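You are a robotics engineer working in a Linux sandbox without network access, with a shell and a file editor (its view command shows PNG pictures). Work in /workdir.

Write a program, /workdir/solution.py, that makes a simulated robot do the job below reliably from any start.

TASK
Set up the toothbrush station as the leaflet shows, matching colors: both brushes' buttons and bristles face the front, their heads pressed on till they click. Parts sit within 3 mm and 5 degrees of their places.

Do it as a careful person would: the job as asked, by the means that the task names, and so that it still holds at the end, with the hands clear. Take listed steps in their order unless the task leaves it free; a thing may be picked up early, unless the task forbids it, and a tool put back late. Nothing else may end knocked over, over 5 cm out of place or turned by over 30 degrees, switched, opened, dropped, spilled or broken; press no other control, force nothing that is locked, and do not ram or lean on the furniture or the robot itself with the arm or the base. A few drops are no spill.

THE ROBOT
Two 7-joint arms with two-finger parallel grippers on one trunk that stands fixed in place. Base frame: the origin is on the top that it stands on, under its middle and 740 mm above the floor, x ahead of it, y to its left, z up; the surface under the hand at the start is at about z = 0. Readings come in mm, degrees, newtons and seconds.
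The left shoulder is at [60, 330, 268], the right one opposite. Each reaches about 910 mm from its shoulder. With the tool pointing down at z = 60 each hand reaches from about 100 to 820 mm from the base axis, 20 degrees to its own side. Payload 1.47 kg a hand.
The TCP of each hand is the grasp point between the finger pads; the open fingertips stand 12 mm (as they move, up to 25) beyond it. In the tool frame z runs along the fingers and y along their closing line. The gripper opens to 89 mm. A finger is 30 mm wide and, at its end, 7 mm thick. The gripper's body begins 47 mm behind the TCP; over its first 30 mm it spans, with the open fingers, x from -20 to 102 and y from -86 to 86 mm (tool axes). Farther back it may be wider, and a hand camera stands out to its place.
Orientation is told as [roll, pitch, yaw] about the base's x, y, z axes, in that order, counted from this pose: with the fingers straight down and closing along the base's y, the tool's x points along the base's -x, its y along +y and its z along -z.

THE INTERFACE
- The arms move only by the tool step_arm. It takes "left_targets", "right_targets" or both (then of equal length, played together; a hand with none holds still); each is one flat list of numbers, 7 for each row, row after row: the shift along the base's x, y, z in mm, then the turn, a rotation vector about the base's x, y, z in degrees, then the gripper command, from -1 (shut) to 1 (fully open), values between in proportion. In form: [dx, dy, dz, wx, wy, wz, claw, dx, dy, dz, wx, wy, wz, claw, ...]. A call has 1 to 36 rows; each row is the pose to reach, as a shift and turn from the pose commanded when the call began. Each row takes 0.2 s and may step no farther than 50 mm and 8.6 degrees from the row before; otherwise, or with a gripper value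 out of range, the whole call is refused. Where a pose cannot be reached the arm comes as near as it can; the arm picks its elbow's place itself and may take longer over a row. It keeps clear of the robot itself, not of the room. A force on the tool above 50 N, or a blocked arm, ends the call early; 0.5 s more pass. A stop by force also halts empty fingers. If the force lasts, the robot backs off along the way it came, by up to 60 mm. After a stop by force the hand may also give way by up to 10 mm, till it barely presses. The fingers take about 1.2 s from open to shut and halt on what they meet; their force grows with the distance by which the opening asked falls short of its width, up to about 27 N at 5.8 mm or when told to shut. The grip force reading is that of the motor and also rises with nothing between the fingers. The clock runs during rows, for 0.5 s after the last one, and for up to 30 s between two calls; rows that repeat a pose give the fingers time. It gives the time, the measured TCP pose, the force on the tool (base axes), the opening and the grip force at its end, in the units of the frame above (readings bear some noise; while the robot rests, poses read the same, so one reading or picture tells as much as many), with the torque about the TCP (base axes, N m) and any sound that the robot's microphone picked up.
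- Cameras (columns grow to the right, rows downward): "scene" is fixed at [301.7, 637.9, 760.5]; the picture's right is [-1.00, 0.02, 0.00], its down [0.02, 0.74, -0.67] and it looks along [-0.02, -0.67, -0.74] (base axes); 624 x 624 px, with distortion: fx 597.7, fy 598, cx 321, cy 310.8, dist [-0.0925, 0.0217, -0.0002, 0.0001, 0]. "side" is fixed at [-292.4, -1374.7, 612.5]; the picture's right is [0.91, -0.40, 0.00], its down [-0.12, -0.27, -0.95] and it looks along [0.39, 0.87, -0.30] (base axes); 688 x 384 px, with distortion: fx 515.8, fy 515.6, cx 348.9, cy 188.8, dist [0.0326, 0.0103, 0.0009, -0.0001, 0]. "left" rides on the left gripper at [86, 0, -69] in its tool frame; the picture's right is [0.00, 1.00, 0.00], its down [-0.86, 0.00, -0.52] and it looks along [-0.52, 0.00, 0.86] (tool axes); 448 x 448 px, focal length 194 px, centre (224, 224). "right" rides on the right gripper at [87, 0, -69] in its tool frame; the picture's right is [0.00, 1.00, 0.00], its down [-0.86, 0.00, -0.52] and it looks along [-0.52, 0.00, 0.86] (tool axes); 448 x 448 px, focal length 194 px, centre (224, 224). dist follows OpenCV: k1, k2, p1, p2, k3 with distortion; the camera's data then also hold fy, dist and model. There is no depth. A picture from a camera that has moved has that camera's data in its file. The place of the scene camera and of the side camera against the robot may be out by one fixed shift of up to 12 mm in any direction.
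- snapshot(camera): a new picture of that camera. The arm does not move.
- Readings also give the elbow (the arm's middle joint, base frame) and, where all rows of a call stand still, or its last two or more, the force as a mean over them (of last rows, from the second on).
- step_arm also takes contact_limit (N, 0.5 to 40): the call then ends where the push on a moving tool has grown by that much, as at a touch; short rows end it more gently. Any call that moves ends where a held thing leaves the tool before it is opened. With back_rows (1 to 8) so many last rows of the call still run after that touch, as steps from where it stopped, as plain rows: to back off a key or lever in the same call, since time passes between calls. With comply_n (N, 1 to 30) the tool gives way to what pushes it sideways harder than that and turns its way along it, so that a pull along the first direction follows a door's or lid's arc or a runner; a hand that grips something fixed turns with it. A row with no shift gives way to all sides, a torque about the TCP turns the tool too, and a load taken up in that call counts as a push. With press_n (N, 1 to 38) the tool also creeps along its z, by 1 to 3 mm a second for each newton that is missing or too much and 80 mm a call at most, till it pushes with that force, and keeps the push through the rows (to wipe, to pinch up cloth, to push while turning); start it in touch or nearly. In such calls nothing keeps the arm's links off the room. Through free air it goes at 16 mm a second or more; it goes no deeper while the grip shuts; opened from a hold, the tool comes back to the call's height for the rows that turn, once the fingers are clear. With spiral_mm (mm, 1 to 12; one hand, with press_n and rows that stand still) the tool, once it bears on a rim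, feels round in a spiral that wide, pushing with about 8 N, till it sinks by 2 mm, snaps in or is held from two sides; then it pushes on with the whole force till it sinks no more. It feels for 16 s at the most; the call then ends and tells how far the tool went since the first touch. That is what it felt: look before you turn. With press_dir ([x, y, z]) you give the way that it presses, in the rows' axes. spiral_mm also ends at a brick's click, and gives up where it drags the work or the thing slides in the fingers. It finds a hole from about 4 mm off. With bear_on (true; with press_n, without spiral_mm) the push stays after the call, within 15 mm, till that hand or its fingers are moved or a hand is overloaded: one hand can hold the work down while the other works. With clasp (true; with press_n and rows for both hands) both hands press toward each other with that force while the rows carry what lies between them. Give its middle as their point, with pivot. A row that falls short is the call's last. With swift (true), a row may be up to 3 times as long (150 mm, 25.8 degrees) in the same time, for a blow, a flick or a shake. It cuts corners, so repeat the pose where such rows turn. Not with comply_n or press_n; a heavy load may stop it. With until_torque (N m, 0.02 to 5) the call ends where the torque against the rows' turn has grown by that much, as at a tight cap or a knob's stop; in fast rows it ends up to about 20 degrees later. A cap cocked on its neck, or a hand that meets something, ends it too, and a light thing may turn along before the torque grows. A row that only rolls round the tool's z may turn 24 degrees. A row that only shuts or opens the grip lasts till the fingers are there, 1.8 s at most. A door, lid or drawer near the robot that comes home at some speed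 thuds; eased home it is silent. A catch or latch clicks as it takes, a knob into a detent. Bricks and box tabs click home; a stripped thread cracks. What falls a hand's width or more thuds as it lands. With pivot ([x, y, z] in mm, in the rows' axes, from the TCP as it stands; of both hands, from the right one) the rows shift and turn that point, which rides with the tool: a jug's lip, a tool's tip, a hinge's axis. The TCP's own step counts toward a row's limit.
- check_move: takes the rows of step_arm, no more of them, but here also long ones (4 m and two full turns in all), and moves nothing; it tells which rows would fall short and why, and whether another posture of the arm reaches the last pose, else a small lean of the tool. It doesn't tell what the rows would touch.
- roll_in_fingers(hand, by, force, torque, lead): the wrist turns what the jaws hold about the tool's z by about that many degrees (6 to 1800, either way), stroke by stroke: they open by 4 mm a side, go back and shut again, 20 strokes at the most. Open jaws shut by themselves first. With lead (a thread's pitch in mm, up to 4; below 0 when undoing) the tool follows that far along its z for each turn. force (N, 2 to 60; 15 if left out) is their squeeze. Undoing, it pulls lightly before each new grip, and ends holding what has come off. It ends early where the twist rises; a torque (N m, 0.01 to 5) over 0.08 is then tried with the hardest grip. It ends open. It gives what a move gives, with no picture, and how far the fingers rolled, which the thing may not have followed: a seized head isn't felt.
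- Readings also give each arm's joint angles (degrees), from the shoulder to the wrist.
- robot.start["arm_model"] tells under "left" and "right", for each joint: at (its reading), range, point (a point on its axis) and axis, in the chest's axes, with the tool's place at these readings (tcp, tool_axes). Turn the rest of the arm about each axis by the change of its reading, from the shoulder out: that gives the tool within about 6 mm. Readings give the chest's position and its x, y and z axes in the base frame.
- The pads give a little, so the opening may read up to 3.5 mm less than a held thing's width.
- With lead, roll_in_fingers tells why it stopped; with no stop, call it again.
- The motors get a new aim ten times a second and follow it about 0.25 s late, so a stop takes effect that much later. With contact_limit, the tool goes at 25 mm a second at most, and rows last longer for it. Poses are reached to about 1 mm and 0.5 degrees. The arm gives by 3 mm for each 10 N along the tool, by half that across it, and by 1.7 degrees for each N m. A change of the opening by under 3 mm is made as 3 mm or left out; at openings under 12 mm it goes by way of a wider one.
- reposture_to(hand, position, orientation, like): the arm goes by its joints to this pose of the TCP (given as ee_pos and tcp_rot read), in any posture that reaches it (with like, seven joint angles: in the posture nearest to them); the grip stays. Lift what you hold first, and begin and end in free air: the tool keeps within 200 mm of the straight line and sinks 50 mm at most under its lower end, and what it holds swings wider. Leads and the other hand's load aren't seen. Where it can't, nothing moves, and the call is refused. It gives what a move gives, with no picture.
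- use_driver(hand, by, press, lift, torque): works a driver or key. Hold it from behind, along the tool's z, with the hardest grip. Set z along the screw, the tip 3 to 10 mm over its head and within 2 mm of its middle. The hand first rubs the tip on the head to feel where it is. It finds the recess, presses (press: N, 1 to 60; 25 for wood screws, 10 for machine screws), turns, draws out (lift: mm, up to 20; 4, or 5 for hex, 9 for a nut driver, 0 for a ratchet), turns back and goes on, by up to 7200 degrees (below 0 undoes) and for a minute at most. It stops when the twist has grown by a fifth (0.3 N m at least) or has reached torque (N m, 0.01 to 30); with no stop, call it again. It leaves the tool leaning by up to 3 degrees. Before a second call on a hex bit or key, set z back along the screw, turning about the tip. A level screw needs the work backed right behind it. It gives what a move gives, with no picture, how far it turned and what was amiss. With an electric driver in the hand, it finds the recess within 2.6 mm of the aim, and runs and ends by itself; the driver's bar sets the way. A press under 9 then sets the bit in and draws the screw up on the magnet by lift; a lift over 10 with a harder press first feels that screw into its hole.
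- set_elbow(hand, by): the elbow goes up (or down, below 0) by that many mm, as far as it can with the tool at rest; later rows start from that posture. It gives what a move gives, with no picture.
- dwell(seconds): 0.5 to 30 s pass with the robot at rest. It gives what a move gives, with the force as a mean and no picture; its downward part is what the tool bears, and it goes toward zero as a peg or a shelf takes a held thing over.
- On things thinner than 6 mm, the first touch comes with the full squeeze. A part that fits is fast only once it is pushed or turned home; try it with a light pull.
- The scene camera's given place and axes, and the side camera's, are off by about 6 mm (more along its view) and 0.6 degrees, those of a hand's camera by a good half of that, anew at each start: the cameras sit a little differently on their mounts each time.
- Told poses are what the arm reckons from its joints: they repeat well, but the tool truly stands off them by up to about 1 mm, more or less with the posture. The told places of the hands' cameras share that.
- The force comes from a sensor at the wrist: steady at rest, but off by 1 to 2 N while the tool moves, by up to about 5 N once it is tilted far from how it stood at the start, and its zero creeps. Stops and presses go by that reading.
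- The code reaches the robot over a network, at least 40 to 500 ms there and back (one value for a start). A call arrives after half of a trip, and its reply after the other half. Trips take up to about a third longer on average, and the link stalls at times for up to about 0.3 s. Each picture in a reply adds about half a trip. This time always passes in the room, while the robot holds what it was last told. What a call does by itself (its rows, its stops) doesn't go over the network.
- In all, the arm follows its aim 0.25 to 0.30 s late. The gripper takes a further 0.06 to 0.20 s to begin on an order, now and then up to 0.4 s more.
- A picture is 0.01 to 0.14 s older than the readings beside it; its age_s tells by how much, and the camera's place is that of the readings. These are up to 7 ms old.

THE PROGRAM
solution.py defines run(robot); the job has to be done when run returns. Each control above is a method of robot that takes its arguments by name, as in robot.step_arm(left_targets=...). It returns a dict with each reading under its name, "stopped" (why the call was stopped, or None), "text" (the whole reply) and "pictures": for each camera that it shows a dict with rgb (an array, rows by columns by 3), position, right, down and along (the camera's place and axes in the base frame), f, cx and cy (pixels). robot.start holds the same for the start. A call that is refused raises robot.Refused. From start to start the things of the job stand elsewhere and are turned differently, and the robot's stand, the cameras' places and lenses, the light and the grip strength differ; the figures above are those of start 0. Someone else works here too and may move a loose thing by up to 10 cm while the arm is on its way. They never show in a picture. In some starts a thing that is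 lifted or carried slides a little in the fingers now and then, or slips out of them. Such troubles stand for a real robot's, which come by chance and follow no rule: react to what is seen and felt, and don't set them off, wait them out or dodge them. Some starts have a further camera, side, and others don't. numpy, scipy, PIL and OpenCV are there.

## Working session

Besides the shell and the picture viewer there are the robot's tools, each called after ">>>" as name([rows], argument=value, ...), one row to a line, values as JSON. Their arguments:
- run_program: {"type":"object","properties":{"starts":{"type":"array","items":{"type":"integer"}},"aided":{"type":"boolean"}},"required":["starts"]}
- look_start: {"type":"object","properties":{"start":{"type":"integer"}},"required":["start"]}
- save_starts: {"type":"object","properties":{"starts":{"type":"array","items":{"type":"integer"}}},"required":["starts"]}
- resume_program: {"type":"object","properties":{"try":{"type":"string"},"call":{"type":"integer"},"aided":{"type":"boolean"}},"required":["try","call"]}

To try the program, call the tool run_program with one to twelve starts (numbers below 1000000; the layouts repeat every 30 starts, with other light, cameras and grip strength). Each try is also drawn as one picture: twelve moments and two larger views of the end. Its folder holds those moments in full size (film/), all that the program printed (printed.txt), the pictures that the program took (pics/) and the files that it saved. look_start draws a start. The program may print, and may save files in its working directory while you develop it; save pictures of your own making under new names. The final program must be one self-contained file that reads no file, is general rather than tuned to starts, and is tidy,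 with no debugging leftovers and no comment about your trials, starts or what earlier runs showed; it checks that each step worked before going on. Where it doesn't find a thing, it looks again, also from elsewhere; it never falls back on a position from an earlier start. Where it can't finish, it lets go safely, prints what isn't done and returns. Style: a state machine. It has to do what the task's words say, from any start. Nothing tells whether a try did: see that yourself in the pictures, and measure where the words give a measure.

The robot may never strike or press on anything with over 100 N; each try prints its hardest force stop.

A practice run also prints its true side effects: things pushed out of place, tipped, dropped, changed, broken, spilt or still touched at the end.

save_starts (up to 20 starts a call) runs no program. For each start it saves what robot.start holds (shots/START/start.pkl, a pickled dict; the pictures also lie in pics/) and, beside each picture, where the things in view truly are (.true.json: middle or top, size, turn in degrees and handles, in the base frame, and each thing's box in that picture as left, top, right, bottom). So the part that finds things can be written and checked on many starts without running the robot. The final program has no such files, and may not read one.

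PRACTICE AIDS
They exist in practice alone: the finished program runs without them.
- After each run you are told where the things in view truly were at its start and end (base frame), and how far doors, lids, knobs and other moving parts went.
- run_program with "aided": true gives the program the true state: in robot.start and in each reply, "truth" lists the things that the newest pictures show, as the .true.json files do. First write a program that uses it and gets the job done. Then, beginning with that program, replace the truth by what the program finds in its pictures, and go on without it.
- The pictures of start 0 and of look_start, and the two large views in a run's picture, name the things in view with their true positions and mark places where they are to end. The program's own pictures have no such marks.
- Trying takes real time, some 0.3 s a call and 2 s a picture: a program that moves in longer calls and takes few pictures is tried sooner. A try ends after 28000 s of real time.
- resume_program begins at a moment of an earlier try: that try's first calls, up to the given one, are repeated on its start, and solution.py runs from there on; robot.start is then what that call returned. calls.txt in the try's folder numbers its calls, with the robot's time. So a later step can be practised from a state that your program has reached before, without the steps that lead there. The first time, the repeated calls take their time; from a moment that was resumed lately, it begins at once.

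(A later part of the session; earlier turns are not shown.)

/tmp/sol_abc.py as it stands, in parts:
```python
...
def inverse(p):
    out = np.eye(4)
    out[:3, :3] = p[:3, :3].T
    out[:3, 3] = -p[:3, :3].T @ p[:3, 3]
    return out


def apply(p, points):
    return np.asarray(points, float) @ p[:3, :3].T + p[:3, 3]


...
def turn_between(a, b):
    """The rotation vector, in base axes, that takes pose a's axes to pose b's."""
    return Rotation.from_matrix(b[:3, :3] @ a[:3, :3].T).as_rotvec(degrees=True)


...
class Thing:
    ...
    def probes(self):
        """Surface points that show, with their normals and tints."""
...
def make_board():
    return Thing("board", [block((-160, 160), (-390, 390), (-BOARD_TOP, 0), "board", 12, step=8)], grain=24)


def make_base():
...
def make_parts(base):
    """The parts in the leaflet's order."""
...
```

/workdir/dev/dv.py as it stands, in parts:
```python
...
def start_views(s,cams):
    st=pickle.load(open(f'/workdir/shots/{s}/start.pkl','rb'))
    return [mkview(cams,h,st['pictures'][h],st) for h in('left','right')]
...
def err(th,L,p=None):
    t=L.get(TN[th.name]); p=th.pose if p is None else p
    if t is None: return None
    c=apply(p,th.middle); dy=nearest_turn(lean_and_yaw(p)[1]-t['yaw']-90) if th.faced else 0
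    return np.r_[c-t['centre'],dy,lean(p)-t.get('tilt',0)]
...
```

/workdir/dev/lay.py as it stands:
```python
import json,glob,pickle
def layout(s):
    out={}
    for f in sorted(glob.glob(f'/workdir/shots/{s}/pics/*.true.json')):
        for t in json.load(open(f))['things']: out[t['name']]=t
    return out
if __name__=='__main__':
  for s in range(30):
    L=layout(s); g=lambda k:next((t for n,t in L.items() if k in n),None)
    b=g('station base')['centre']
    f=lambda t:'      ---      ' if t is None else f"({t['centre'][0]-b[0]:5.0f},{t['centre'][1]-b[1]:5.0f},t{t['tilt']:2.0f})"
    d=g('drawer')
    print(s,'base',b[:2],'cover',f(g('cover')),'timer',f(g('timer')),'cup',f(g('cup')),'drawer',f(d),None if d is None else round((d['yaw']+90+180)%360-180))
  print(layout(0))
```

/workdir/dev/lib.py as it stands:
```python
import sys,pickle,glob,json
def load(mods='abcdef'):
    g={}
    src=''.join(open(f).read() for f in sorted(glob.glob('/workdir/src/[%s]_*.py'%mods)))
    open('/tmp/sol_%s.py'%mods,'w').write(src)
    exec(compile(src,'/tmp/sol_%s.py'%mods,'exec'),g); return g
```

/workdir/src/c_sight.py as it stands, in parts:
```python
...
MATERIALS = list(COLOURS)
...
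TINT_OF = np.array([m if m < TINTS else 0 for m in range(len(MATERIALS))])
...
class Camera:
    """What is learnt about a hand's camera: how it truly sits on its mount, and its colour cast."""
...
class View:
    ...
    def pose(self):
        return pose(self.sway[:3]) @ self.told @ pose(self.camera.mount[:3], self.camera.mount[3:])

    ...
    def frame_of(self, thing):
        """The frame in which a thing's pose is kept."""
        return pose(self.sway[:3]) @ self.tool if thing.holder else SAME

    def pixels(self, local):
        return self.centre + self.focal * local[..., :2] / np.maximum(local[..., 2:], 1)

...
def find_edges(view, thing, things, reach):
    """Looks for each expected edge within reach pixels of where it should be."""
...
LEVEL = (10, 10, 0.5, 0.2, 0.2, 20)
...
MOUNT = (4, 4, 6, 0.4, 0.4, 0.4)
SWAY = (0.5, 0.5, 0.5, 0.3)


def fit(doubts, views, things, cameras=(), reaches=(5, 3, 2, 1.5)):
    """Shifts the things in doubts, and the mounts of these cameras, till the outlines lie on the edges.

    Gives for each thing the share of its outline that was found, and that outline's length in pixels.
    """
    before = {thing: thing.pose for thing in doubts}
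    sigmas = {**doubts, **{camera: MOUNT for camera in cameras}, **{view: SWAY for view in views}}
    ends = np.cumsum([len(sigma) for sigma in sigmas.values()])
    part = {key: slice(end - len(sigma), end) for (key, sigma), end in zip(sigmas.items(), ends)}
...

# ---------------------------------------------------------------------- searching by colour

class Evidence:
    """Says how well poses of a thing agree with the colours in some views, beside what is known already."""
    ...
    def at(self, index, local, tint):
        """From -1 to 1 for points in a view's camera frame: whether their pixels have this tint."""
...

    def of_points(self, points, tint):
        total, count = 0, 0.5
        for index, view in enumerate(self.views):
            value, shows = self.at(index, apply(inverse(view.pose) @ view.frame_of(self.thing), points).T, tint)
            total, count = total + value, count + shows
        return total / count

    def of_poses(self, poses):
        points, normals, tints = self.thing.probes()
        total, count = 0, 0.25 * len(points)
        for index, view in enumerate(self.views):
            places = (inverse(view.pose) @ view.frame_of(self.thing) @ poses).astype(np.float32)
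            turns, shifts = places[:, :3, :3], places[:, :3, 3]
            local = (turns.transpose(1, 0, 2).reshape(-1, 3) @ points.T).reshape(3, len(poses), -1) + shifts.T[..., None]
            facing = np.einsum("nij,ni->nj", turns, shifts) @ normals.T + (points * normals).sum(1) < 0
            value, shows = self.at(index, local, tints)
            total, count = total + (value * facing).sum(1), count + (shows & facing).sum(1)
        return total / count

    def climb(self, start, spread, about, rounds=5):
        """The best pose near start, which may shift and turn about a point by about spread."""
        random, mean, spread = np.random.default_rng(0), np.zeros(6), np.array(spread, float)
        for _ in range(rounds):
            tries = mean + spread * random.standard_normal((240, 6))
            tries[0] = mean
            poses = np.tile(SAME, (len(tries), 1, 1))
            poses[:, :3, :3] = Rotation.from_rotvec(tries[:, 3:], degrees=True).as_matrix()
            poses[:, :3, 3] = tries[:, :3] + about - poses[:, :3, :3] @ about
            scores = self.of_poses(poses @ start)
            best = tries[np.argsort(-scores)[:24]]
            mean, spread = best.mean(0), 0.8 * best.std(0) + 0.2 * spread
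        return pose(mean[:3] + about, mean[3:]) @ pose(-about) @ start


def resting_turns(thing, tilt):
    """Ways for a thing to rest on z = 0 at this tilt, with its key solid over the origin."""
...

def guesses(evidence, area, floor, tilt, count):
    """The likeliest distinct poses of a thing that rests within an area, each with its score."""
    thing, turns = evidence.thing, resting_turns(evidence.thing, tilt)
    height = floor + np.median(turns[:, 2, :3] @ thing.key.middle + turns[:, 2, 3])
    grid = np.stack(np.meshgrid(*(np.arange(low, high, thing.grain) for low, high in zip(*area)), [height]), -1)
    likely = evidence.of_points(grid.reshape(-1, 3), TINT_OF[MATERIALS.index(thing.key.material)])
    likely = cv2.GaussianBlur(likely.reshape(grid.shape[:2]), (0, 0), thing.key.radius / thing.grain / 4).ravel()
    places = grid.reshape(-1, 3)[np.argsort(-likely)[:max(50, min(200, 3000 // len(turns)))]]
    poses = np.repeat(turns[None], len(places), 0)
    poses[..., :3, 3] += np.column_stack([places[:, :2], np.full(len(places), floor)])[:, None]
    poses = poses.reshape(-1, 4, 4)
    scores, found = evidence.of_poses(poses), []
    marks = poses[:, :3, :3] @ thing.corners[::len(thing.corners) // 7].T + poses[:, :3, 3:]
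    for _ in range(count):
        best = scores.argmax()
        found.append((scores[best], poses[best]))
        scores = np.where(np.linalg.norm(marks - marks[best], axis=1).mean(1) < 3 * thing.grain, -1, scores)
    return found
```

View /tmp/m.png

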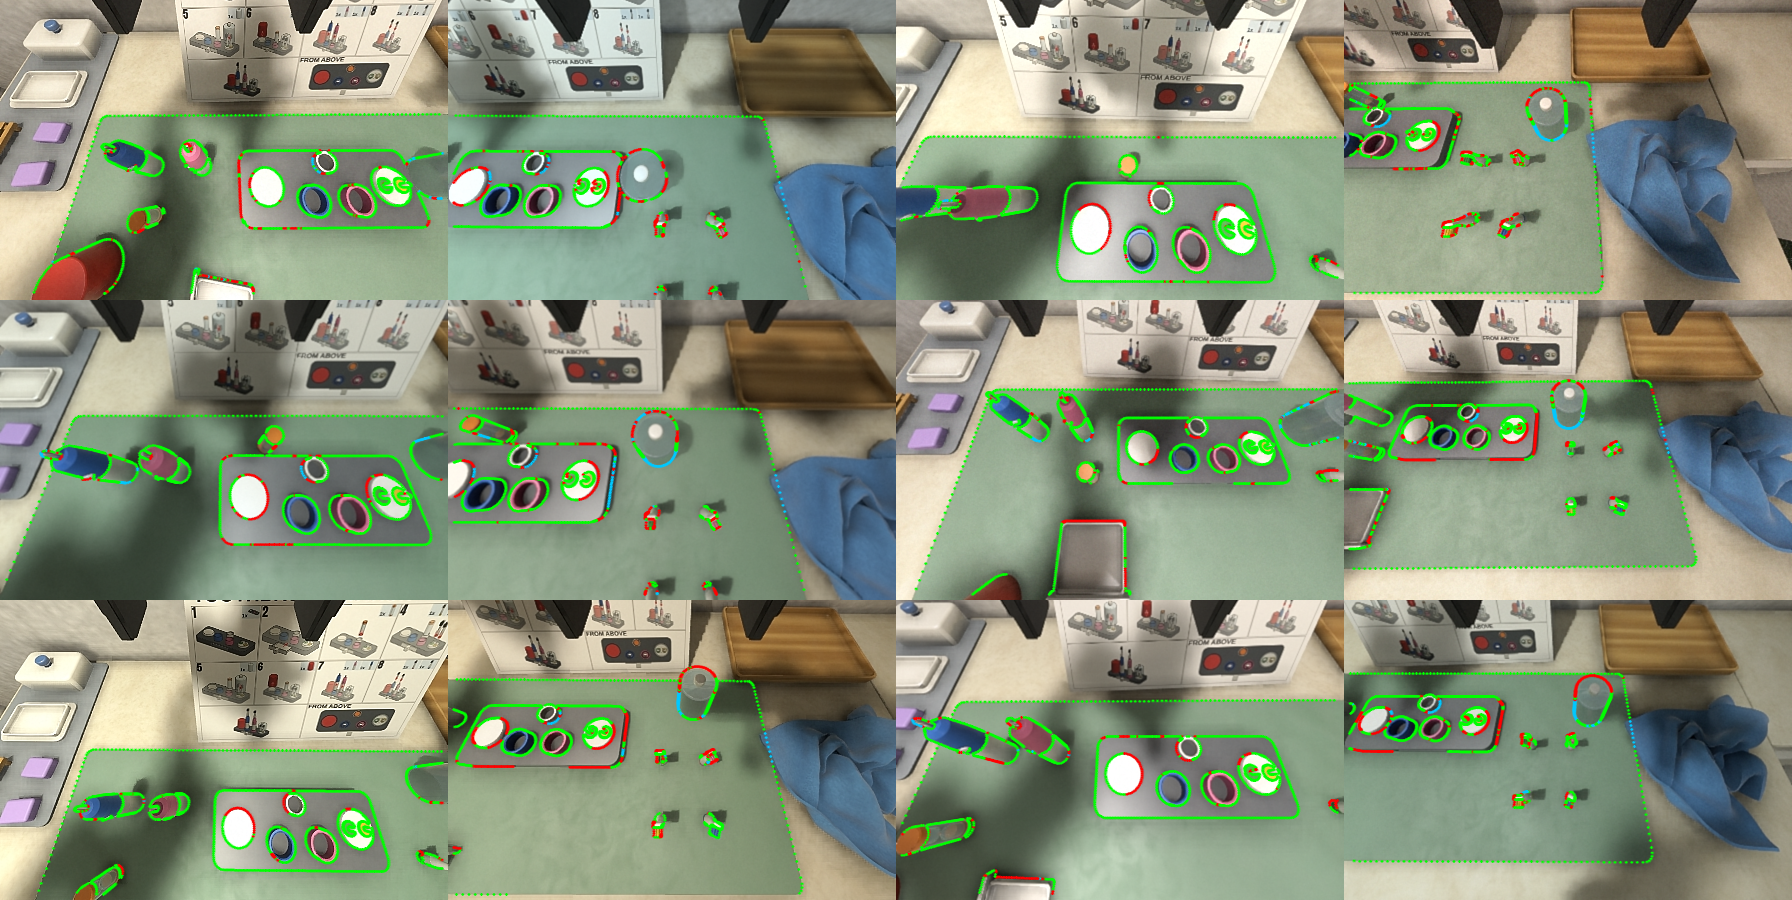

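```bash
cd /workdir; python3 - <<'E'
p='/workdir/src/c_sight.py'; s=open(p).read()
a=s.index('def fit('); b=s.index('# ---------------------------------------------------------------------- searching by colour')
s=s[:a]+'''Match = namedtuple("Match", "share length")


def edge_rates(view, thing, edges, part, unknowns):
    """How each edge sample moves with the unknowns of a fit."""
    eye = inverse(view.frame_of(thing)) @ view.pose
    slopes, arms = edges.slopes @ eye[:3, :3].T, apply(eye, edges.points) - thing.pose[:3, 3]
    rates = np.zeros((len(slopes), unknowns))
    rates[:, part[thing]] = np.hstack([slopes, np.radians(np.cross(arms, slopes))])
    rates[:, part[view]] = np.column_stack([slopes * (0 if thing.holder else -1), edges.step])
    if view.camera in part:
        rates[:, part[view.camera]] = -np.hstack([edges.slopes, np.radians(np.cross(edges.points, edges.slopes))])
    return rates


def fit(doubts, views, things, cameras=(), reaches=(5, 3, 1.5)):
    """Shifts the things in doubts, and the mounts of these cameras, till the outlines lie on the edges.

    Gives for each thing the share of its outline that was found, and that outline's length in pixels.
    """
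    before = {thing: thing.pose for thing in doubts}
    sigmas = {**doubts, **{camera: MOUNT for camera in cameras}, **{view: SWAY for view in views}}
    ends = np.cumsum([len(sigma) for sigma in sigmas.values()])
    part = {key: slice(end - len(sigma), end) for (key, sigma), end in zip(sigmas.items(), ends)}
    firmness = 1 / np.concatenate(list(sigmas.values())) ** 2
    for reach in reaches:
        seen = [(view, thing, find_edges(view, thing, things, reach)) for view in views for thing in doubts]
        seen = [(thing, edges, edge_rates(view, thing, edges, part, ends[-1]), edges.miss - view.sway[3] * edges.step)
                for view, thing, edges in seen if edges]
        drift = [np.r_[t.pose[:3, 3] - before[t][:3, 3], turn_between(before[t], t.pose)] for t in doubts]
        homeward = -firmness * np.concatenate(drift + [c.mount for c in cameras] + [v.sway for v in views])
        tether, change = np.diag(firmness), np.zeros(ends[-1])
        for thing in doubts:
            axis = np.r_[0, 0, 0, thing.pose[:3, 2]] * (0 if thing.faced else 10)
            tether[part[thing], part[thing]] += np.outer(axis, axis)
        for width in reach * np.array([0.8, 0.5, 0.35, 0.35]):
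            stiffness, pull = tether.copy(), homeward.copy()
            for _, edges, rates, miss in seen:
                weight = edges.length * edges.clear / (1 + ((miss - rates @ change) / width) ** 2) ** 2
                stiffness += rates.T @ (rates * weight[:, None])
                pull += rates.T @ (weight * miss)
            change = np.linalg.solve(stiffness, pull)
        for thing in doubts:
            place = thing.pose[:3, 3]
            thing.pose = pose(place + change[part[thing]][:3], change[part[thing]][3:]) @ pose(-place) @ thing.pose
        for camera in cameras:
            camera.mount = camera.mount + change[part[camera]]
        for view in views:
            view.sway = view.sway + change[part[view]]
    tally = {thing: np.zeros(2) for thing in doubts}
    for thing, edges, rates, miss in seen:
        tally[thing] += (edges.length * edges.clear) @ (abs(miss - rates @ change) < 0.9), edges.length.sum()
    return {thing: Match(found / (length + 10), length) for thing, (found, length) in tally.items()}


'''+s[b:]
s=s.replace("SWAY = (0.5, 0.5, 0.5, 0.3)\n\n\nMatch","SWAY = (0.5, 0.5, 0.5, 0.3)\n\nMatch")
open(p,'w').write(s)
E
cd dev; python3 t2.py 3 2 29 22
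```

```text
3 board [ 26.6  29.5  68.3 970.9] [-4.   0.8 -7.2  0.   0.4] 0.2
  base [  43.3   51.4   79.4 1910. ] [-1.9 -2.9 -1.5 -0.6  0.2] 0.4
  cal [np.float64(0.8), np.float64(0.91)] [-1.7 -1.2 -1.8 -0.4  0.2] [ 0.6 -0.7  1.2 -0.3 -0.  -0.2] [-0.5  2.2 -8.3  0.2  0.2  0.3]
  cup          [0. 0. 0. 0.] [-23.2  32.4   0.6   0.    0. ] WRONG  2nd [0. 0. 0. 0.] 0.5
  drawer       [ 59.6  60.9  30.8 337.8] [-1.9  4.3 -0.1 90.1  0. ]   2nd [ 67.3  67.   15.6 342.8] 0.7
  blue handle  [ -5.5   5.5  17.9 242.3] [-150.7 -657.1    0.1  -15.4    0. ] WRONG  2nd [ -3.9   9.7  11.2 206.2] 0.8
  pink handle  [ 31.7  36.9  89.2 393.4] [  -0.8   -1.2   -0.3 -173.7    0.1]   2nd [ 24.4  23.9  88.  395.3] 0.9
  cover        [-17.3   3.5  60.  187.1] [-5.7 -0.4 -0.6  0.   0. ]   2nd [  3.3   3.4  60.  187.1] 1.0
  sand timer   [ 14.   16.5  70.4 201.3] [-0.7 -2.2  0.2  0.   0. ]   2nd [ 12.1  11.8  27.5 120. ] 1.1
  green head   [ 6.7 10.6 83.1 53.4] [-3.7 -1.8 -0.7  4.   0. ]   2nd [ 5.6 16.8 61.5 57.6] 1.2
  yellow head  [34.1 37.1 80.9 59.1] [-3.4 -1.  -0.7  1.2  0. ]   2nd [ 6.6 31.2 80.9 59.3] 1.3
  blue head    [ 28.4  36.5  26.1 172. ] [ 147.7  547.    -1.6 -115.9    0. ] WRONG  2nd [ 25.5  24.5  27.2 189.1] 1.4
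  pink head    [26.  40.1 83.9 61.9] [-4.2 -1.2 -1.6  1.8  0. ]   2nd [31.4 36.3 75.1 67.8] 1.5
2 board [ 32.8  35.4  27.9 514.7] [-167.  -267.7   -6.9    0.     0.1] 0.1
  base [ 16.7  19.7  69.1 227.1] [-248.4   21.5   -0.4   -0.1    0. ] 0.3
  cal [np.float64(0.72), np.float64(0.43)] [-250.7    8.    -0.4    0.2    0. ] [ 2.1 -2.9  0.4  0.1  0.2 -0.1] [-0.2  2.   2.9 -0.1 -0.2  0.3]
  cup          [0. 0. 0. 0.] [-208.3 -179.1    0.6    0.     0. ] WRONG  2nd [0. 0. 0. 0.] 0.3
  drawer       [ 56.3  56.7  17.9 153.3] [ -41.2 -599.9   -0.1  170.8    0. ] WRONG  2nd [ 50.2  51.   15.4 147. ] 0.4
  blue handle  [ -3.6  25.6  23.7 271.1] [-129.  -652.1    0.1  161.7    0. ] WRONG  2nd [ -3.1  20.2  22.7 265.2] 0.5
  pink handle  [ 0.7 12.9 29.3  4.2] [-244.5 -136.2    0.1   92.2    0. ] WRONG  2nd [ 0.8  8.5 29.3  4.1] 0.6
  cover        [ -2.9  -2.8   0.7 212.9] [-146.  -131.3   -0.4    0.     0. ] WRONG  2nd [ -3.1  -2.9   0.6 213. ] 0.7
  sand timer   [0. 0. 0. 0.] [-454.7 -457.4    0.4    0.     0. ] WRONG  2nd [0. 0. 0. 0.] 0.8
  green head   [0. 0. 0. 0.] [-242.3  -24.8   -0.6    1.4    0. ] WRONG  2nd [0. 0. 0. 0.] 0.8
  yellow head  [ 41.7  48.3  89.2 197.3] [-0.7  1.2 -1.2  6.1  0.1]   2nd [  8.7  35.2  88.1 180.5] 0.9
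  blue head    [  1.8   4.5  39.3 194.1] [103.2 307.9  -0.6 130.5   0. ] WRONG  2nd [ -7.4   1.9  32.8 166.9] 1.0
  pink head    [  9.5  10.6  25.1 185.9] [   2.9  243.2   -0.7 -176.2    0. ] WRONG  2nd [  2.7   4.5  28.4 196.8] 1.1
29 board [ 22.3  24.8  31.6 423.4] [-184.8   -5.5   -7.     0.     0. ] 0.1
  base [ 1.   1.  58.2 86.5] [-192.1   84.3   -0.4  -90.     0. ] 0.3
  cal [np.float64(0.17), np.float64(0.28)] [-192.8   84.3   -0.4  -89.7    0. ] [ 0.  -0.2 -0.4  0.   0.1 -0.1] [-0.   0.3  0.4 -0.   0.1 -0.1]
  cup          [0. 0. 0. 0.] [-301.  -154.     0.6    0.     0. ] WRONG  2nd [0. 0. 0. 0.] 0.3
  drawer       [ 14.5  20.   18.5 134.8] [  21.2 -645.9    2.8  127.7   -5. ] WRONG  2nd [  8.6  11.7   8.9 167.6] 0.4
  blue handle  [  6.4   5.5  35.9 150.5] [-110.1 -676.4    0.1  -18.6    0. ] WRONG  2nd [  2.8   6.6  33.4 145. ] 0.5
  pink handle  [0. 0. 0. 0.] [-223.3 -177.7    0.1   26.4    0. ] WRONG  2nd [0. 0. 0. 0.] 0.6
  cover        [-27.7 -25.9  14.1 185. ] [-53.4 382.2  -1.4   0.    0. ] WRONG  2nd [-25.6 -26.2  12.5 182.8] 0.7
  sand timer   [0. 0. 0. 0.] [-199.4   86.7   -0.6    0.     0. ] WRONG  2nd [0. 0. 0. 0.] 0.7
  green head   [  4.9   9.9  74.2 188.4] [-4.4 -8.  -0.2  2.8  0.1]   2nd [0. 0. 0. 0.] 0.8
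  yellow head  [ 25.5  29.6  86.3 145.4] [-1.2 -8.1 -0.7 10.3  0.1]   2nd [  7.7  18.7  85.2 141.4] 0.9
  blue head    [-3.5  5.9 33.6 75.2] [  17.3 -147.1   -1.6  134.     0. ] WRONG  2nd [-13.2  11.5  25.9  92.6] 1.0
  pink head    [0. 0. 0. 0.] [-266.1  404.3   -1.6  -23.6    0. ] WRONG  2nd [0. 0. 0. 0.] 1.1
22 board [ 29.4  31.1  44.7 452.1] [-173.7    4.    -7.1    0.     0.1] 0.1
  base [0. 0. 0. 0.] [-183.    93.2   -0.4  167.5    0. ] 0.2
  cal [np.float64(0.0), np.float64(0.47)] [-183.    93.2   -0.4  167.5    0. ] [ 0.2  0.8  1.  -0.   0.1 -0.1] [-0.1 -0.8 -1.6  0.1 -0.4  0.4]
  cup          [0. 0. 0. 0.] [-164.9 -413.4    0.6    0.     0. ] WRONG  2nd [0. 0. 0. 0.] 0.3
  drawer       [  3.1   4.4  45.7 150. ] [181.  266.7   2.9 151.3  -5. ] WRONG  2nd [  2.9   4.3  32.9 169.4] 0.4
  blue handle  [  0.3   4.5  15.7 268.7] [-111.7 -655.3    0.1    4.8    0. ] WRONG  2nd [ -1.8   5.   14.8 252.5] 0.5
  pink handle  [0. 0. 0. 0.] [-397.2 -168.2    0.1   26.4    0. ] WRONG  2nd [0. 0. 0. 0.] 0.6
  cover        [-16.3 -15.5   7.5 269. ] [-60.8 329.4  -0.4   0.    0. ] WRONG  2nd [-18.5 -16.    7.5 271.1] 0.7
  sand timer   [0. 0. 0. 0.] [-423.3   73.3   -0.6    0.     0. ] WRONG  2nd [0. 0. 0. 0.] 0.7
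  green head   [ 2.1  2.6 62.2 68.6] [-1.9  5.7 -0.7  0.9  0. ]   2nd [0. 0. 0. 0.] 0.8
  yellow head  [0. 0. 0. 0.] [-270.9  330.8   -0.6    1.4    0. ] WRONG  2nd [0. 0. 0. 0.] 0.9
  blue head    [ -8.3  -0.   27.3 300. ] [ 108.8  307.6   -1.7 -178.8    0. ] WRONG  2nd [ -1.   -0.8  23.8 275.7] 1.0
  pink head    [11.7 13.1 84.6 71.7] [-2.8  4.5 -1.6 -0.9  0. ]   2nd [0. 0. 0. 0.] 1.1
```

```bash
cd /workdir; python3 - <<'E'
p='/workdir/src/c_sight.py'; s=open(p).read()
a=s.index('    def of_points('); b=s.index('    def climb(')
s=s[:a]+'''    def of_points(self, points, tint):
        return sum(self.at(index, apply(inverse(view.pose) @ view.frame_of(self.thing), points).T, tint)[0]
                   for index, view in enumerate(self.views))

    def of_poses(self, poses):
        """For each pose, the summed evidence of the thing's probes and how many of them show."""
        points, normals, tints = self.thing.probes()
        total = count = 0
        for index, view in enumerate(self.views):
            places = (inverse(view.pose) @ view.frame_of(self.thing) @ poses).astype(np.float32)
            turns, shifts = places[:, :3, :3], places[:, :3, 3]
            local = (turns.transpose(1, 0, 2).reshape(-1, 3) @ points.T).reshape(3, len(poses), -1) + shifts.T[..., None]
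            facing = np.einsum("nij,ni->nj", turns, shifts) @ normals.T + (points * normals).sum(1) < 0
            value, shows = self.at(index, local, tints)
            total, count = total + (value * facing).sum(1), count + (shows & facing).sum(1)
        return total, count

    def agreement(self, place):
        total, count = self.of_poses(place[None])
        return float(total[0] / (count[0] + 15))

'''+s[b:]
s=s.replace("scores = self.of_poses(poses @ start)\n            best = tries[np.argsort(-scores)[:24]]","best = tries[np.argsort(-self.of_poses(poses @ start)[0])[:24]]")
a=s.index('def guesses(')
s=s[:a]+'''def guesses(evidence, area, floor, tilt, count):
    """The likeliest distinct poses of a thing that rests within an area, each with its score."""
    thing, turns = evidence.thing, resting_turns(evidence.thing, tilt)
    height = floor + np.median(turns[:, 2, :3] @ thing.key.middle + turns[:, 2, 3])
    grid = np.stack(np.meshgrid(*(np.arange(low, high, thing.grain) for low, high in zip(*area)), [height]), -1)
    likely = evidence.of_points(grid.reshape(-1, 3), TINT_OF[MATERIALS.index(thing.key.material)])
    likely, blur = likely.reshape(grid.shape[:2]), thing.key.radius / thing.grain / 3
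    likely = cv2.GaussianBlur(likely, (0, 0), blur) - 0.7 * cv2.GaussianBlur(likely, (0, 0), 4 * blur)
    peaks = np.flatnonzero(likely == cv2.dilate(likely, np.ones((5, 5))))
    peaks = peaks[np.argsort(-likely.ravel()[peaks])[:10 if len(turns) < 50 else 4]]
    around = np.array([(i, j, 0) for i in (-1, 0, 1) for j in (-1, 0, 1)]) * thing.grain
    places = (grid.reshape(-1, 3)[peaks, None] + around).reshape(-1, 3) * (1, 1, 0) + floor * Z
    poses = np.repeat(turns[None], len(places), 0)
    poses[..., :3, 3] += places[:, None]
    poses = poses.reshape(-1, 4, 4)
    scores, found = evidence.of_poses(poses)[0], []
    marks = poses[:, :3, :3] @ thing.corners[::len(thing.corners) // 7].T + poses[:, :3, 3:]
    for _ in range(count):
        best = scores.argmax()
        found.append((scores[best], poses[best]))
        scores = np.where(np.linalg.norm(marks - marks[best], axis=1).mean(1) < 4 * thing.grain, -np.inf, scores)
    return found
'''
open(p,'w').write(s)
E
cd dev; cat > t2.py <<'E'
from dv import *
def find(th,views,known,area,floor,tilts=(0,),n=3):
    ev=Evidence(th,views,known); c=[]
    for t in tilts: c+=guesses(ev,area,floor,t,n)
    c.sort(key=lambda x:-x[0]); out=[]
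    for sc,p in c[:n]:
        g=th.grain
        p=ev.climb(p,(g,g,0,0,0,8*th.faced),apply(p,th.key.middle))
        th.pose=p; sw=[v.sway for v in views]
        sup,ln=fit({th:LEVEL},views,known+[th])[th]; sc2=ev.agreement(th.pose)
        for v,w in zip(views,sw): v.sway=w
        out.append((sc2+sup,sc/100,sc2,sup,ln,th.pose))
    out.sort(key=lambda x:-x[0]); th.pose=out[0][-1]; return out
ims=[]
for s in (map(int,sys.argv[1:]) if sys.argv[1:] else range(30)):
    cams={'left':Camera(),'right':Camera()}; V=start_views(s,cams); L=layout(s); t0=time.time()
    board=make_board(); base=make_base(); parts=make_parts(base)
    ev=Evidence(board,V,[]); p=pose((350,0,8)); board.pose=ev.climb(p,(80,80,0,0,0,4),p[:3,3],7); e0=err(board,L)
    m=fit({board:LEVEL},V,[board],list(cams.values()),reaches=(10,6,3))[board]
    c=board.pose[:2,3]; area=(c-BOARD_HALF-40,c+BOARD_HALF+40); known=[board]
    o=find(base,V,known,area,8.6,n=2); known.append(base)
    r=fit({base:LEVEL,board:LEVEL},V,known,list(cams.values()),reaches=(8,5,3,1.5)); print(s,'board',e0,round(m.share,2),'base',np.array(o[0][1:5])*[100,100,100,1],'cal',np.array([x[0] for x in r.values()])*100,err(base,L),cams['left'].mount,cams['right'].mount)
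    if len(sys.argv)<2: continue
    for th in sorted(parts,key=lambda t:-t.key.radius):
        o=find(th,V,known,area,8.6); e=err(th,L); good=e is not None and np.hypot(*e[:2])<10
        print('  %-12s'%th.name,np.array(o[0][1:5])*[100,100,100,1],e,'' if good else 'WRONG',' 2nd',np.array(o[1][1:5])*[100,100,100,1],round(time.time()-t0,1))
        if good: known.append(th)
E
python3 t2.py;  python3 t2.py 3 2 29 22
```

```text
0 board [ 2.8 11.8 -7.   0.   0. ] 0.82 base [ 270.6   47.6   54.5 1796.3] cal [83. 78.] [ 2.8  4.  -1.5  1.   0.2] [ 5.6 -0.5 -8.4 -0.1  0.1 -1.2] [-3.9  1.4  1.5 -0.3  1.1 -0.7]
1 board [-4.5 16.7 -7.   0.   0. ] 0.9 base [ 256.4   47.1   49.2 2059.2] cal [83.2 91.1] [ 0.2  3.7 -1.2  0.6  0.3] [ 2.1 -5.1  0.5  0.1  0.2 -0.3] [-0.5  3.9  3.5  0.1  0.9 -0.6]
2 board [-0.3 12.1 -7.   0.   0. ] 0.88 base [  54.1   60.5   78.2 1858.5] cal [81.1 89.2] [0.4 3.7 0.6 1.1 0.4] [ 1.8 -3.2  0.5  0.1  0.5 -0.8] [-1.9  0.3  8.4 -0.3  0.7 -0.5]
3 board [-7.1  0.4 -7.   0.   0. ] 0.9 base [  97.    53.6   79.5 1892.1] cal [80.  90.9] [-1.   0.6 -1.3  0.2  0.1] [ 1.2 -1.4 -0.2 -0.4  0.4 -0.6] [-1.   3.3 -7.3  0.1  0.7 -0.1]
4 board [-5.5  6.  -7.   0.   0. ] 0.9 base [ 108.2   57.3   76.3 1986.9] cal [82.8 92.1] [-3.7  4.2 -2.3  1.1  0.1] [ 1.6 -1.3 -8.8 -0.1  0.6 -1.1] [-1.5  2.5  1.9 -0.   0.4 -0.4]
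5 board [-1.   9.3 -7.   0.   0. ] 0.81 base [ 339.7   56.4   68.8 1637.7] cal [82.1 89.4] [0.  3.  0.  1.3 0.2] [ 2.2 -4.4 -1.5 -0.5  0.8 -0.8] [-1.7  2.3  1.5 -0.   0.4 -0.9]
6 board [-1.5  2.9 -7.   0.   0. ] 0.89 base [ 378.5   58.8   77.1 1625.8] cal [77.2 91.2] [ 0.8  0.8 -0.6  0.8  0.2] [ 0.8 -2.1 -1.6  0.1  0.1 -1. ] [-0.5  2.3 -0.6 -0.2  1.1 -0.1]
7 board [-36.1   5.9  -7.    0.    0. ] 0.25 base [ 236.4   45.4   44.6 1982.9] cal [50.8 55.5] [-15.6   4.4  -1.2   3.7   0.2] [ 7.  -2.7  2.8 -0.4 -1.  -0.2] [-4.  -1.8 -3.7  0.1  1.4 -3.3]
8 board [-3.4 21.6 -7.   0.   0. ] 0.84 base [ 282.4   42.3   51.9 1739.7] cal [52.9 84.7] [ 1.4 13.4 -1.7  0.7  0.1] [-6.7  1.3 -5.3 -0.2  0.7 -0.6] [ 7.1  0.2 -0.9 -0.   0.3 -0.8]
9 board [-12.7  49.6  -7.    0.    0. ] 0.77 base [ 320.2   58.2   80.1 1804. ] cal [82.9 77.1] [-4.6  1.5  1.1  0.9  0.7] [ 4.2 -1.1 -1.5  0.7  0.5 -1.1] [-4.7 -1.4 11.  -0.3  0.6 -1.2]
10 board [ 2.4 15.1 -7.   0.   0. ] 0.87 base [ 241.6   47.6   49.2 2233.2] cal [82.4 82.9] [ 1.2 -0.4 -2.1  0.7  0.2] [ 3.6 -1.1 -1.7  0.2 -0.9 -1. ] [-2.8 -0.8 10.5 -0.   0.3 -0.6]
11 board [-1.5  6.2 -7.   0.   0. ] 0.89 base [ 363.2   52.    78.6 1634.4] cal [81.7 89.4] [ 0.9  5.  -0.8 -0.   0.1] [ 0.3  0.9 -2.5  0.  -0.1 -0. ] [-0.3 -0.2 -1.  -0.1  0.1 -0.2]
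12 board [ 0.4  6.6 -7.   0.   0. ] 0.85 base [  72.6   56.5   86.2 1905.4] cal [86.5 85.6] [1.3 2.4 0.2 1.1 0.4] [ 0.8 -1.2 -5.1 -0.   0.4 -1. ] [-0.4  1.7  2.3  0.4  0.2 -0.2]
13 board [-5.2  4.4 -7.   0.   0. ] 0.9 base [ 282.    58.9   83.5 2080.6] cal [85.4 89.6] [-1.   0.1 -1.1  0.2  0.3] [-0.4 -0.6  0.6  0.1  0.1 -0.1] [ 0.6  0.2  0.7  0.2  0.1 -0.5]
14 board [-2.9 -3.8 -7.   0.   0. ] 0.85 base [ 307.8   48.4   78.9 1523.8] cal [79.5 87.2] [-0.8  2.8 -1.   0.9  0.1] [ 2.3 -0.5 -1.5 -0.2  0.5 -0.2] [-2.3  0.4  0.8 -0.2  0.2 -0.5]
15 board [ 2.3  8.8 -7.   0.   0. ] 0.84 base [  87.9   55.3   84.2 2222.5] cal [87.8 91.4] [ 0.3  0.1 -2.9  0.9  0.3] [ 2.8 -3.1 -5.3 -0.3 -0.  -0.7] [-2.4  4.9 -3.7 -0.   0.4 -1.1]
16 board [ 3.6  0.1 -7.   0.   0. ] 0.92 base [ 320.5   60.1   85.4 2163. ] cal [84.4 92.4] [0.8 0.4 0.4 0.5 0.6] [-0.5  1.1  1.1  0.4  0.4 -0.6] [ 0.3 -2.1  2.9 -0.   0.3 -0.5]
17 board [ 1.4 -2.4 -7.   0.   0. ] 0.94 base [  76.2   59.4   86.  1190. ] cal [82.4 85.1] [ 2.1 -2.9 -0.8  0.6  0.2] [-1.8 -0.2 -2.3 -0.1  0.3 -0.4] [ 1.5 -1.5  6.  -0.1  0.4 -0.7]
18 board [-4.4  7.9 -7.   0.   0. ] 0.93 base [ 310.3   55.    82.  2084.9] cal [82.2 94.6] [-1.9  3.6 -0.1  0.3  0.4] [ 2.3  1.3  1.3  0.2  0.3 -0.5] [-2.1 -2.1  1.2 -0.1  0.1 -0.6]
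19 board [ 1.5 17.  -7.   0.   0. ] 0.93 base [ 217.5   58.5   84.6 2271.2] cal [84.5 93.2] [-1.1  5.9 -0.9  0.6  0.2] [ 1.2 -5.7  1.4 -0.4 -0.  -0.6] [-0.6  4.6  2.7  0.1  0.3 -0.8]
20 board [-16.3  19.2  -7.    0.    0. ] 0.72 base [ 265.7   62.3   82.3 2055.9] cal [87.3 73.3] [ 0.7 -4.7 -3.   1.5  0.3] [ 1.1 -6.2 -3.2 -0.2  0.  -1.5] [-1.   6.9 -1.5  0.2  0.2 -1.3]
21 board [-1.8 -1.9 -7.   0.   0. ] 0.88 base [ 104.6   52.8   83.3 1891. ] cal [83.3 89.7] [-1.8  0.2  0.3  0.5  0.5] [ 0.6  0.1  0.5 -0.2  0.4 -0.6] [-0.7  0.1 -1.8 -0.2  0.5 -0.7]
22 board [ 3.3 -2.  -7.   0.   0. ] 0.92 base [ 178.5   52.9   60.6 2391.7] cal [80.9 92.3] [ 0.1  5.5 -0.4  0.7  0.2] [ 0.4 -0.5 -3.5 -0.1  0.3 -0.8] [-0.4 -0.3  5.6  0.1  0.  -0.8]
23 board [-3.4 15.5 -7.   0.   0. ] 0.86 base [  70.    55.6   76.5 1727.7] cal [78.1 91.8] [-2.7  4.5 -0.7  0.7  0.1] [ 1.7 -2.5 -1.9 -0.   0.2 -0.7] [-1.2  2.8 -2.8 -0.1  0.3 -0.7]
24 board [-0.9  5.9 -7.   0.   0. ] 0.81 base [  79.7   56.9   75.5 1622.1] cal [83.5 87.9] [ 4.3  1.3 -0.5  0.5  0.3] [ 1.9  0.5 -8.  -0.2  0.4 -0.1] [-1.2 -0.2 -0.2 -0.3  0.3 -0.4]
25 board [-6.4 -6.1 -7.   0.   0. ] 0.85 base [  91.    55.4   77.4 1753.8] cal [76.7 87. ] [-0.4  0.4 -0.8 -0.6  0. ] [-1.2 -0.3  4.1 -0.1 -0.5  0.6] [ 1.1 -1.1  0.6  0.1  0.3  0.4]
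26 board [ 1.7 10.1 -7.   0.   0. ] 0.92 base [ 144.8   45.6   66.6 2078. ] cal [81.7 88.8] [-1.4  2.6 -1.4  0.5  0.5] [ 4.6 -1.  -2.1  0.2  0.2 -0.4] [-4.6 -2.1 14.5  0.2  0.8 -0.7]
27 board [-4.2  1.7 -7.   0.   0. ] 0.88 base [ 185.6   59.1   77.9 1857.4] cal [80.8 89. ] [ 2.2  1.1 -1.6  0.5  0.3] [ 4.5 -2.2  1.8 -0.1  0.5 -0.5] [-4.7  2.6 -5.1 -0.1  0.7 -0.1]
28 board [-2.5  7.2 -7.   0.   0. ] 0.75 base [ 172.6   39.2   68.9 1424.4] cal [82.2 82.7] [ 0.6 -1.6 -0.9  0.6  0.1] [ 0.6  2.7 -5.   0.2  0.3 -0.9] [-0.4 -2.9  2.9 -0.4 -0.  -0.4]
29 board [-4.6 10.7 -7.   0.   0. ] 0.93 base [ 216.1   33.9   35.7 1950.8] cal [87.2 91.8] [-5.7  0.2 -1.1  0.9  0.2] [ 1.6 -4.3  9.4  0.9  0.7 -0.8] [-0.4  2.8 -3.2 -0.2  1.  -0.5]
3 board [-7.1  0.4 -7.   0.   0. ] 0.9 base [  97.    53.6   79.5 1892.1] cal [80.  90.9] [-1.   0.6 -1.3  0.2  0.1] [ 1.2 -1.4 -0.2 -0.4  0.4 -0.6] [-1.   3.3 -7.3  0.1  0.7 -0.1]
  cup          [-15.   0.   0.   0.] [ -83.4 -114.     0.6    0.     0. ] WRONG  2nd [-16.9   0.    0.    0. ] 0.5
  drawer       [ 73.2  63.6  67.2 341.6] [-2.9 -0.1 -0.1 -0.1  0.1]   2nd [ 61.9  53.7  65.2 324.6] 0.6
  blue handle  [ 98.4  54.4  75.3 328.8] [-3.   1.  -0.1 -0.8  0. ]   2nd [ 78.8  41.8  73.  313. ] 0.7
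  pink handle  [ 81.7  37.4  88.3 369.2] [ -1.9   1.1  -0.1 178.6   0. ]   2nd [ 66.9  28.9  87.9 379.2] 0.9
  cover        [  2.6  -3.6  59.2 187.2] [-3.2  1.8 -0.6  0.   0. ]   2nd [-39.2 -41.1  10.7 152.9] 0.9
  sand timer   [ 15.4   9.6  81.  168.1] [-2.8  0.8  0.3  0.   0. ]   2nd [ 10.6  12.6  27.8 119.1] 1.0
  green head   [ 7.3  4.  68.  57.4] [-2.   1.5 -0.6 30.4  0. ]   2nd [ 1.9 10.9  0.   0. ] 1.1
  yellow head  [30.6 41.9 83.  58.7] [-0.7 -0.5 -0.7  1.9  0. ]   2nd [ 4.2 28.3  0.   5.9] 1.2
  blue head    [31.7 49.3 83.2 81.2] [-0.6 -0.6 -1.7  3.3  0. ]   2nd [ 15.1  12.2  28.9 104.2] 1.3
  pink head    [31.6 32.8 86.  63.8] [-0.9  0.2 -1.6  1.5  0. ]   2nd [16.  36.5 78.4 66. ] 1.4
2 board [-0.3 12.1 -7.   0.   0. ] 0.88 base [  54.1   60.5   78.2 1858.5] cal [81.1 89.2] [0.4 3.7 0.6 1.1 0.4] [ 1.8 -3.2  0.5  0.1  0.5 -0.8] [-1.9  0.3  8.4 -0.3  0.7 -0.5]
  cup          [ 29.3  77.2  88.1 143.9] [-4.5  0.4  0.7  0.   0.1]   2nd [0. 0. 0. 0.] 0.5
  drawer       [ 64.3  80.6  81.1 359. ] [-2.6  2.3 -0.3  1.   0. ]   2nd [ 71.   58.3  38.3 419.1] 0.7
  blue handle  [ 28.1  32.7  81.7 232.8] [-3.7  4.6  0.1 -1.4  0.1]   2nd [ 18.5  16.   81.8 216.7] 0.8
  pink handle  [ 39.2  21.8  73.5 237.5] [ -2.2   4.7   0.3 153.3   0.1]   2nd [ 21.5  12.3  76.2 251.9] 0.9
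  cover        [ 50.   16.6  42.3 327.1] [ 2.4  2.7 -0.7  0.   0.1]   2nd [-61.2 -53.4   4.  293. ] 1.0
  sand timer   [ 7.7 14.4 60.3 84.8] [-2.4  9.8  0.4  0.   0. ] WRONG  2nd [  9.8   5.2  15.3 248.2] 1.0
  green head   [ 50.9  31.1  89.7 186.7] [ 2.9  1.4 -1.   1.2  0. ]   2nd [0.1 0.  0.  0. ] 1.1
  yellow head  [ 56.8  56.8  88.  199.4] [ 3.   0.2 -1.   6.8  0.1]   2nd [  1.2  52.7  86.3 185.4] 1.3
  blue head    [ 31.2  52.   88.9 118.7] [ 3.8 -0.5 -0.7  0.9  0. ]   2nd [13.6  0.5 38.3 91.9] 1.4
  pink head    [ 44.9  47.3  85.7 113.9] [ 3.4  1.2 -0.7  0.7  0. ]   2nd [ 12.7  47.2  85.7 113.7] 1.5
29 board [-4.6 10.7 -7.   0.   0. ] 0.93 base [ 216.1   33.9   35.7 1950.8] cal [87.2 91.8] [-5.7  0.2 -1.1  0.9  0.2] [ 1.6 -4.3  9.4  0.9  0.7 -0.8] [-0.4  2.8 -3.2 -0.2  1.  -0.5]
  cup          [0. 0. 0. 0.] [-130.3 -603.2    0.6    0.     0. ] WRONG  2nd [-11.   0.   0.   0.] 0.5
  drawer       [ 20.2   8.6  27.3 379.8] [ 397.7 -444.6    2.8   42.3   -5. ] WRONG  2nd [ 13.3   9.3  12.6 377.7] 0.6
  blue handle  [  3.2   7.7  19.4 108. ] [ -34.2 -231.2    0.1   21.     0. ] WRONG  2nd [  9.9   6.3  14.4 122. ] 0.7
  pink handle  [  8.2  70.2  86.5 315.4] [-8.2  1.5  0.1  7.   0.7]   2nd [ 60.9  60.6  85.6 308.4] 0.8
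  cover        [ 13.9  -4.9  50.4 152.1] [-3.9  0.  -1.5  0.   0. ]   2nd [-11.1 -27.5   3.2 189.3] 0.9
  sand timer   [ 7.5 10.5 36.1 88.2] [  21.2 -441.2   -0.6    0.     0. ] WRONG  2nd [ 1.8  3.9 38.  98.1] 1.0
  green head   [ 41.7  46.3  91.3 187.1] [-2.6 -1.1 -0.9  2.7  0. ]   2nd [  4.4  45.8  87.2 201. ] 1.0
  yellow head  [ 25.7  28.5  86.2 142.3] [-2.5 -3.2 -0.7  9.6  0. ]   2nd [ 5.  20.9 43.  16.6] 1.1
  blue head    [ 29.5  28.8  40.1 154.5] [150.5 554.4  -1.6  42.3   0. ] WRONG  2nd [23.7 22.8 37.6 93. ] 1.2
  pink head    [14.6 13.  75.5 67.2] [-1.3 -1.2 -1.7  3.8  0. ]   2nd [12.7 12.7 53.4 62.6] 1.3
22 board [ 3.3 -2.  -7.   0.   0. ] 0.92 base [ 178.5   52.9   60.6 2391.7] cal [80.9 92.3] [ 0.1  5.5 -0.4  0.7  0.2] [ 0.4 -0.5 -3.5 -0.1  0.3 -0.8] [-0.4 -0.3  5.6  0.1  0.  -0.8]
  cup          [-2.  0.  0.  0.] [  -4.5 -450.     0.6    0.     0. ] WRONG  2nd [-13.   0.   0.   0.] 0.5
  drawer       [ 12.5   9.2  12.6 212.9] [370.9 245.8   2.9  20.2  -5. ] WRONG  2nd [ 13.9   9.4  12.4 203.1] 0.6
  blue handle  [ 36.7  28.4  79.6 304.7] [-4.   6.1  0.  -1.7  0.1]   2nd [ 31.5  25.9  79.2 303.1] 0.7
  pink handle  [ 40.6  49.8  89.6 201. ] [ -2.3   6.7   0.2 171.8   0.1]   2nd [ 42.   43.3  92.3 202.3] 0.8
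  cover        [ 39.2  20.   49.4 246.1] [ 2.2  4.6 -0.8  0.   0.1]   2nd [-33.6 -42.9   7.3 196.9] 0.9
  sand timer   [ 44.7  33.5  86.9 256. ] [-0.3  6.8 -1.   0.   0.1]   2nd [  4.7   6.4  28.6 115.8] 1.0
  green head   [34.  36.6 76.  73.2] [ 2.1  2.9 -0.7  2.5  0. ]   2nd [ 1.9  0.  57.5 14.4] 1.1
  yellow head  [ 1.9  0.  57.5 14.4] [165.1 428.4  -0.7  24.1   0. ] WRONG  2nd [ 3.  15.8 38.5  6.3] 1.2
  blue head    [  8.3   6.9  26.9 129. ] [ 149.1 -120.3   -1.6   37.6    0. ] WRONG  2nd [ 14.6 -17.3  38.2 106. ] 1.3
  pink head    [42.1 57.  88.3 76.2] [ 2.8  2.9 -1.6  0.2  0. ]   2nd [  3.5   2.3  25.  152. ] 1.4
```

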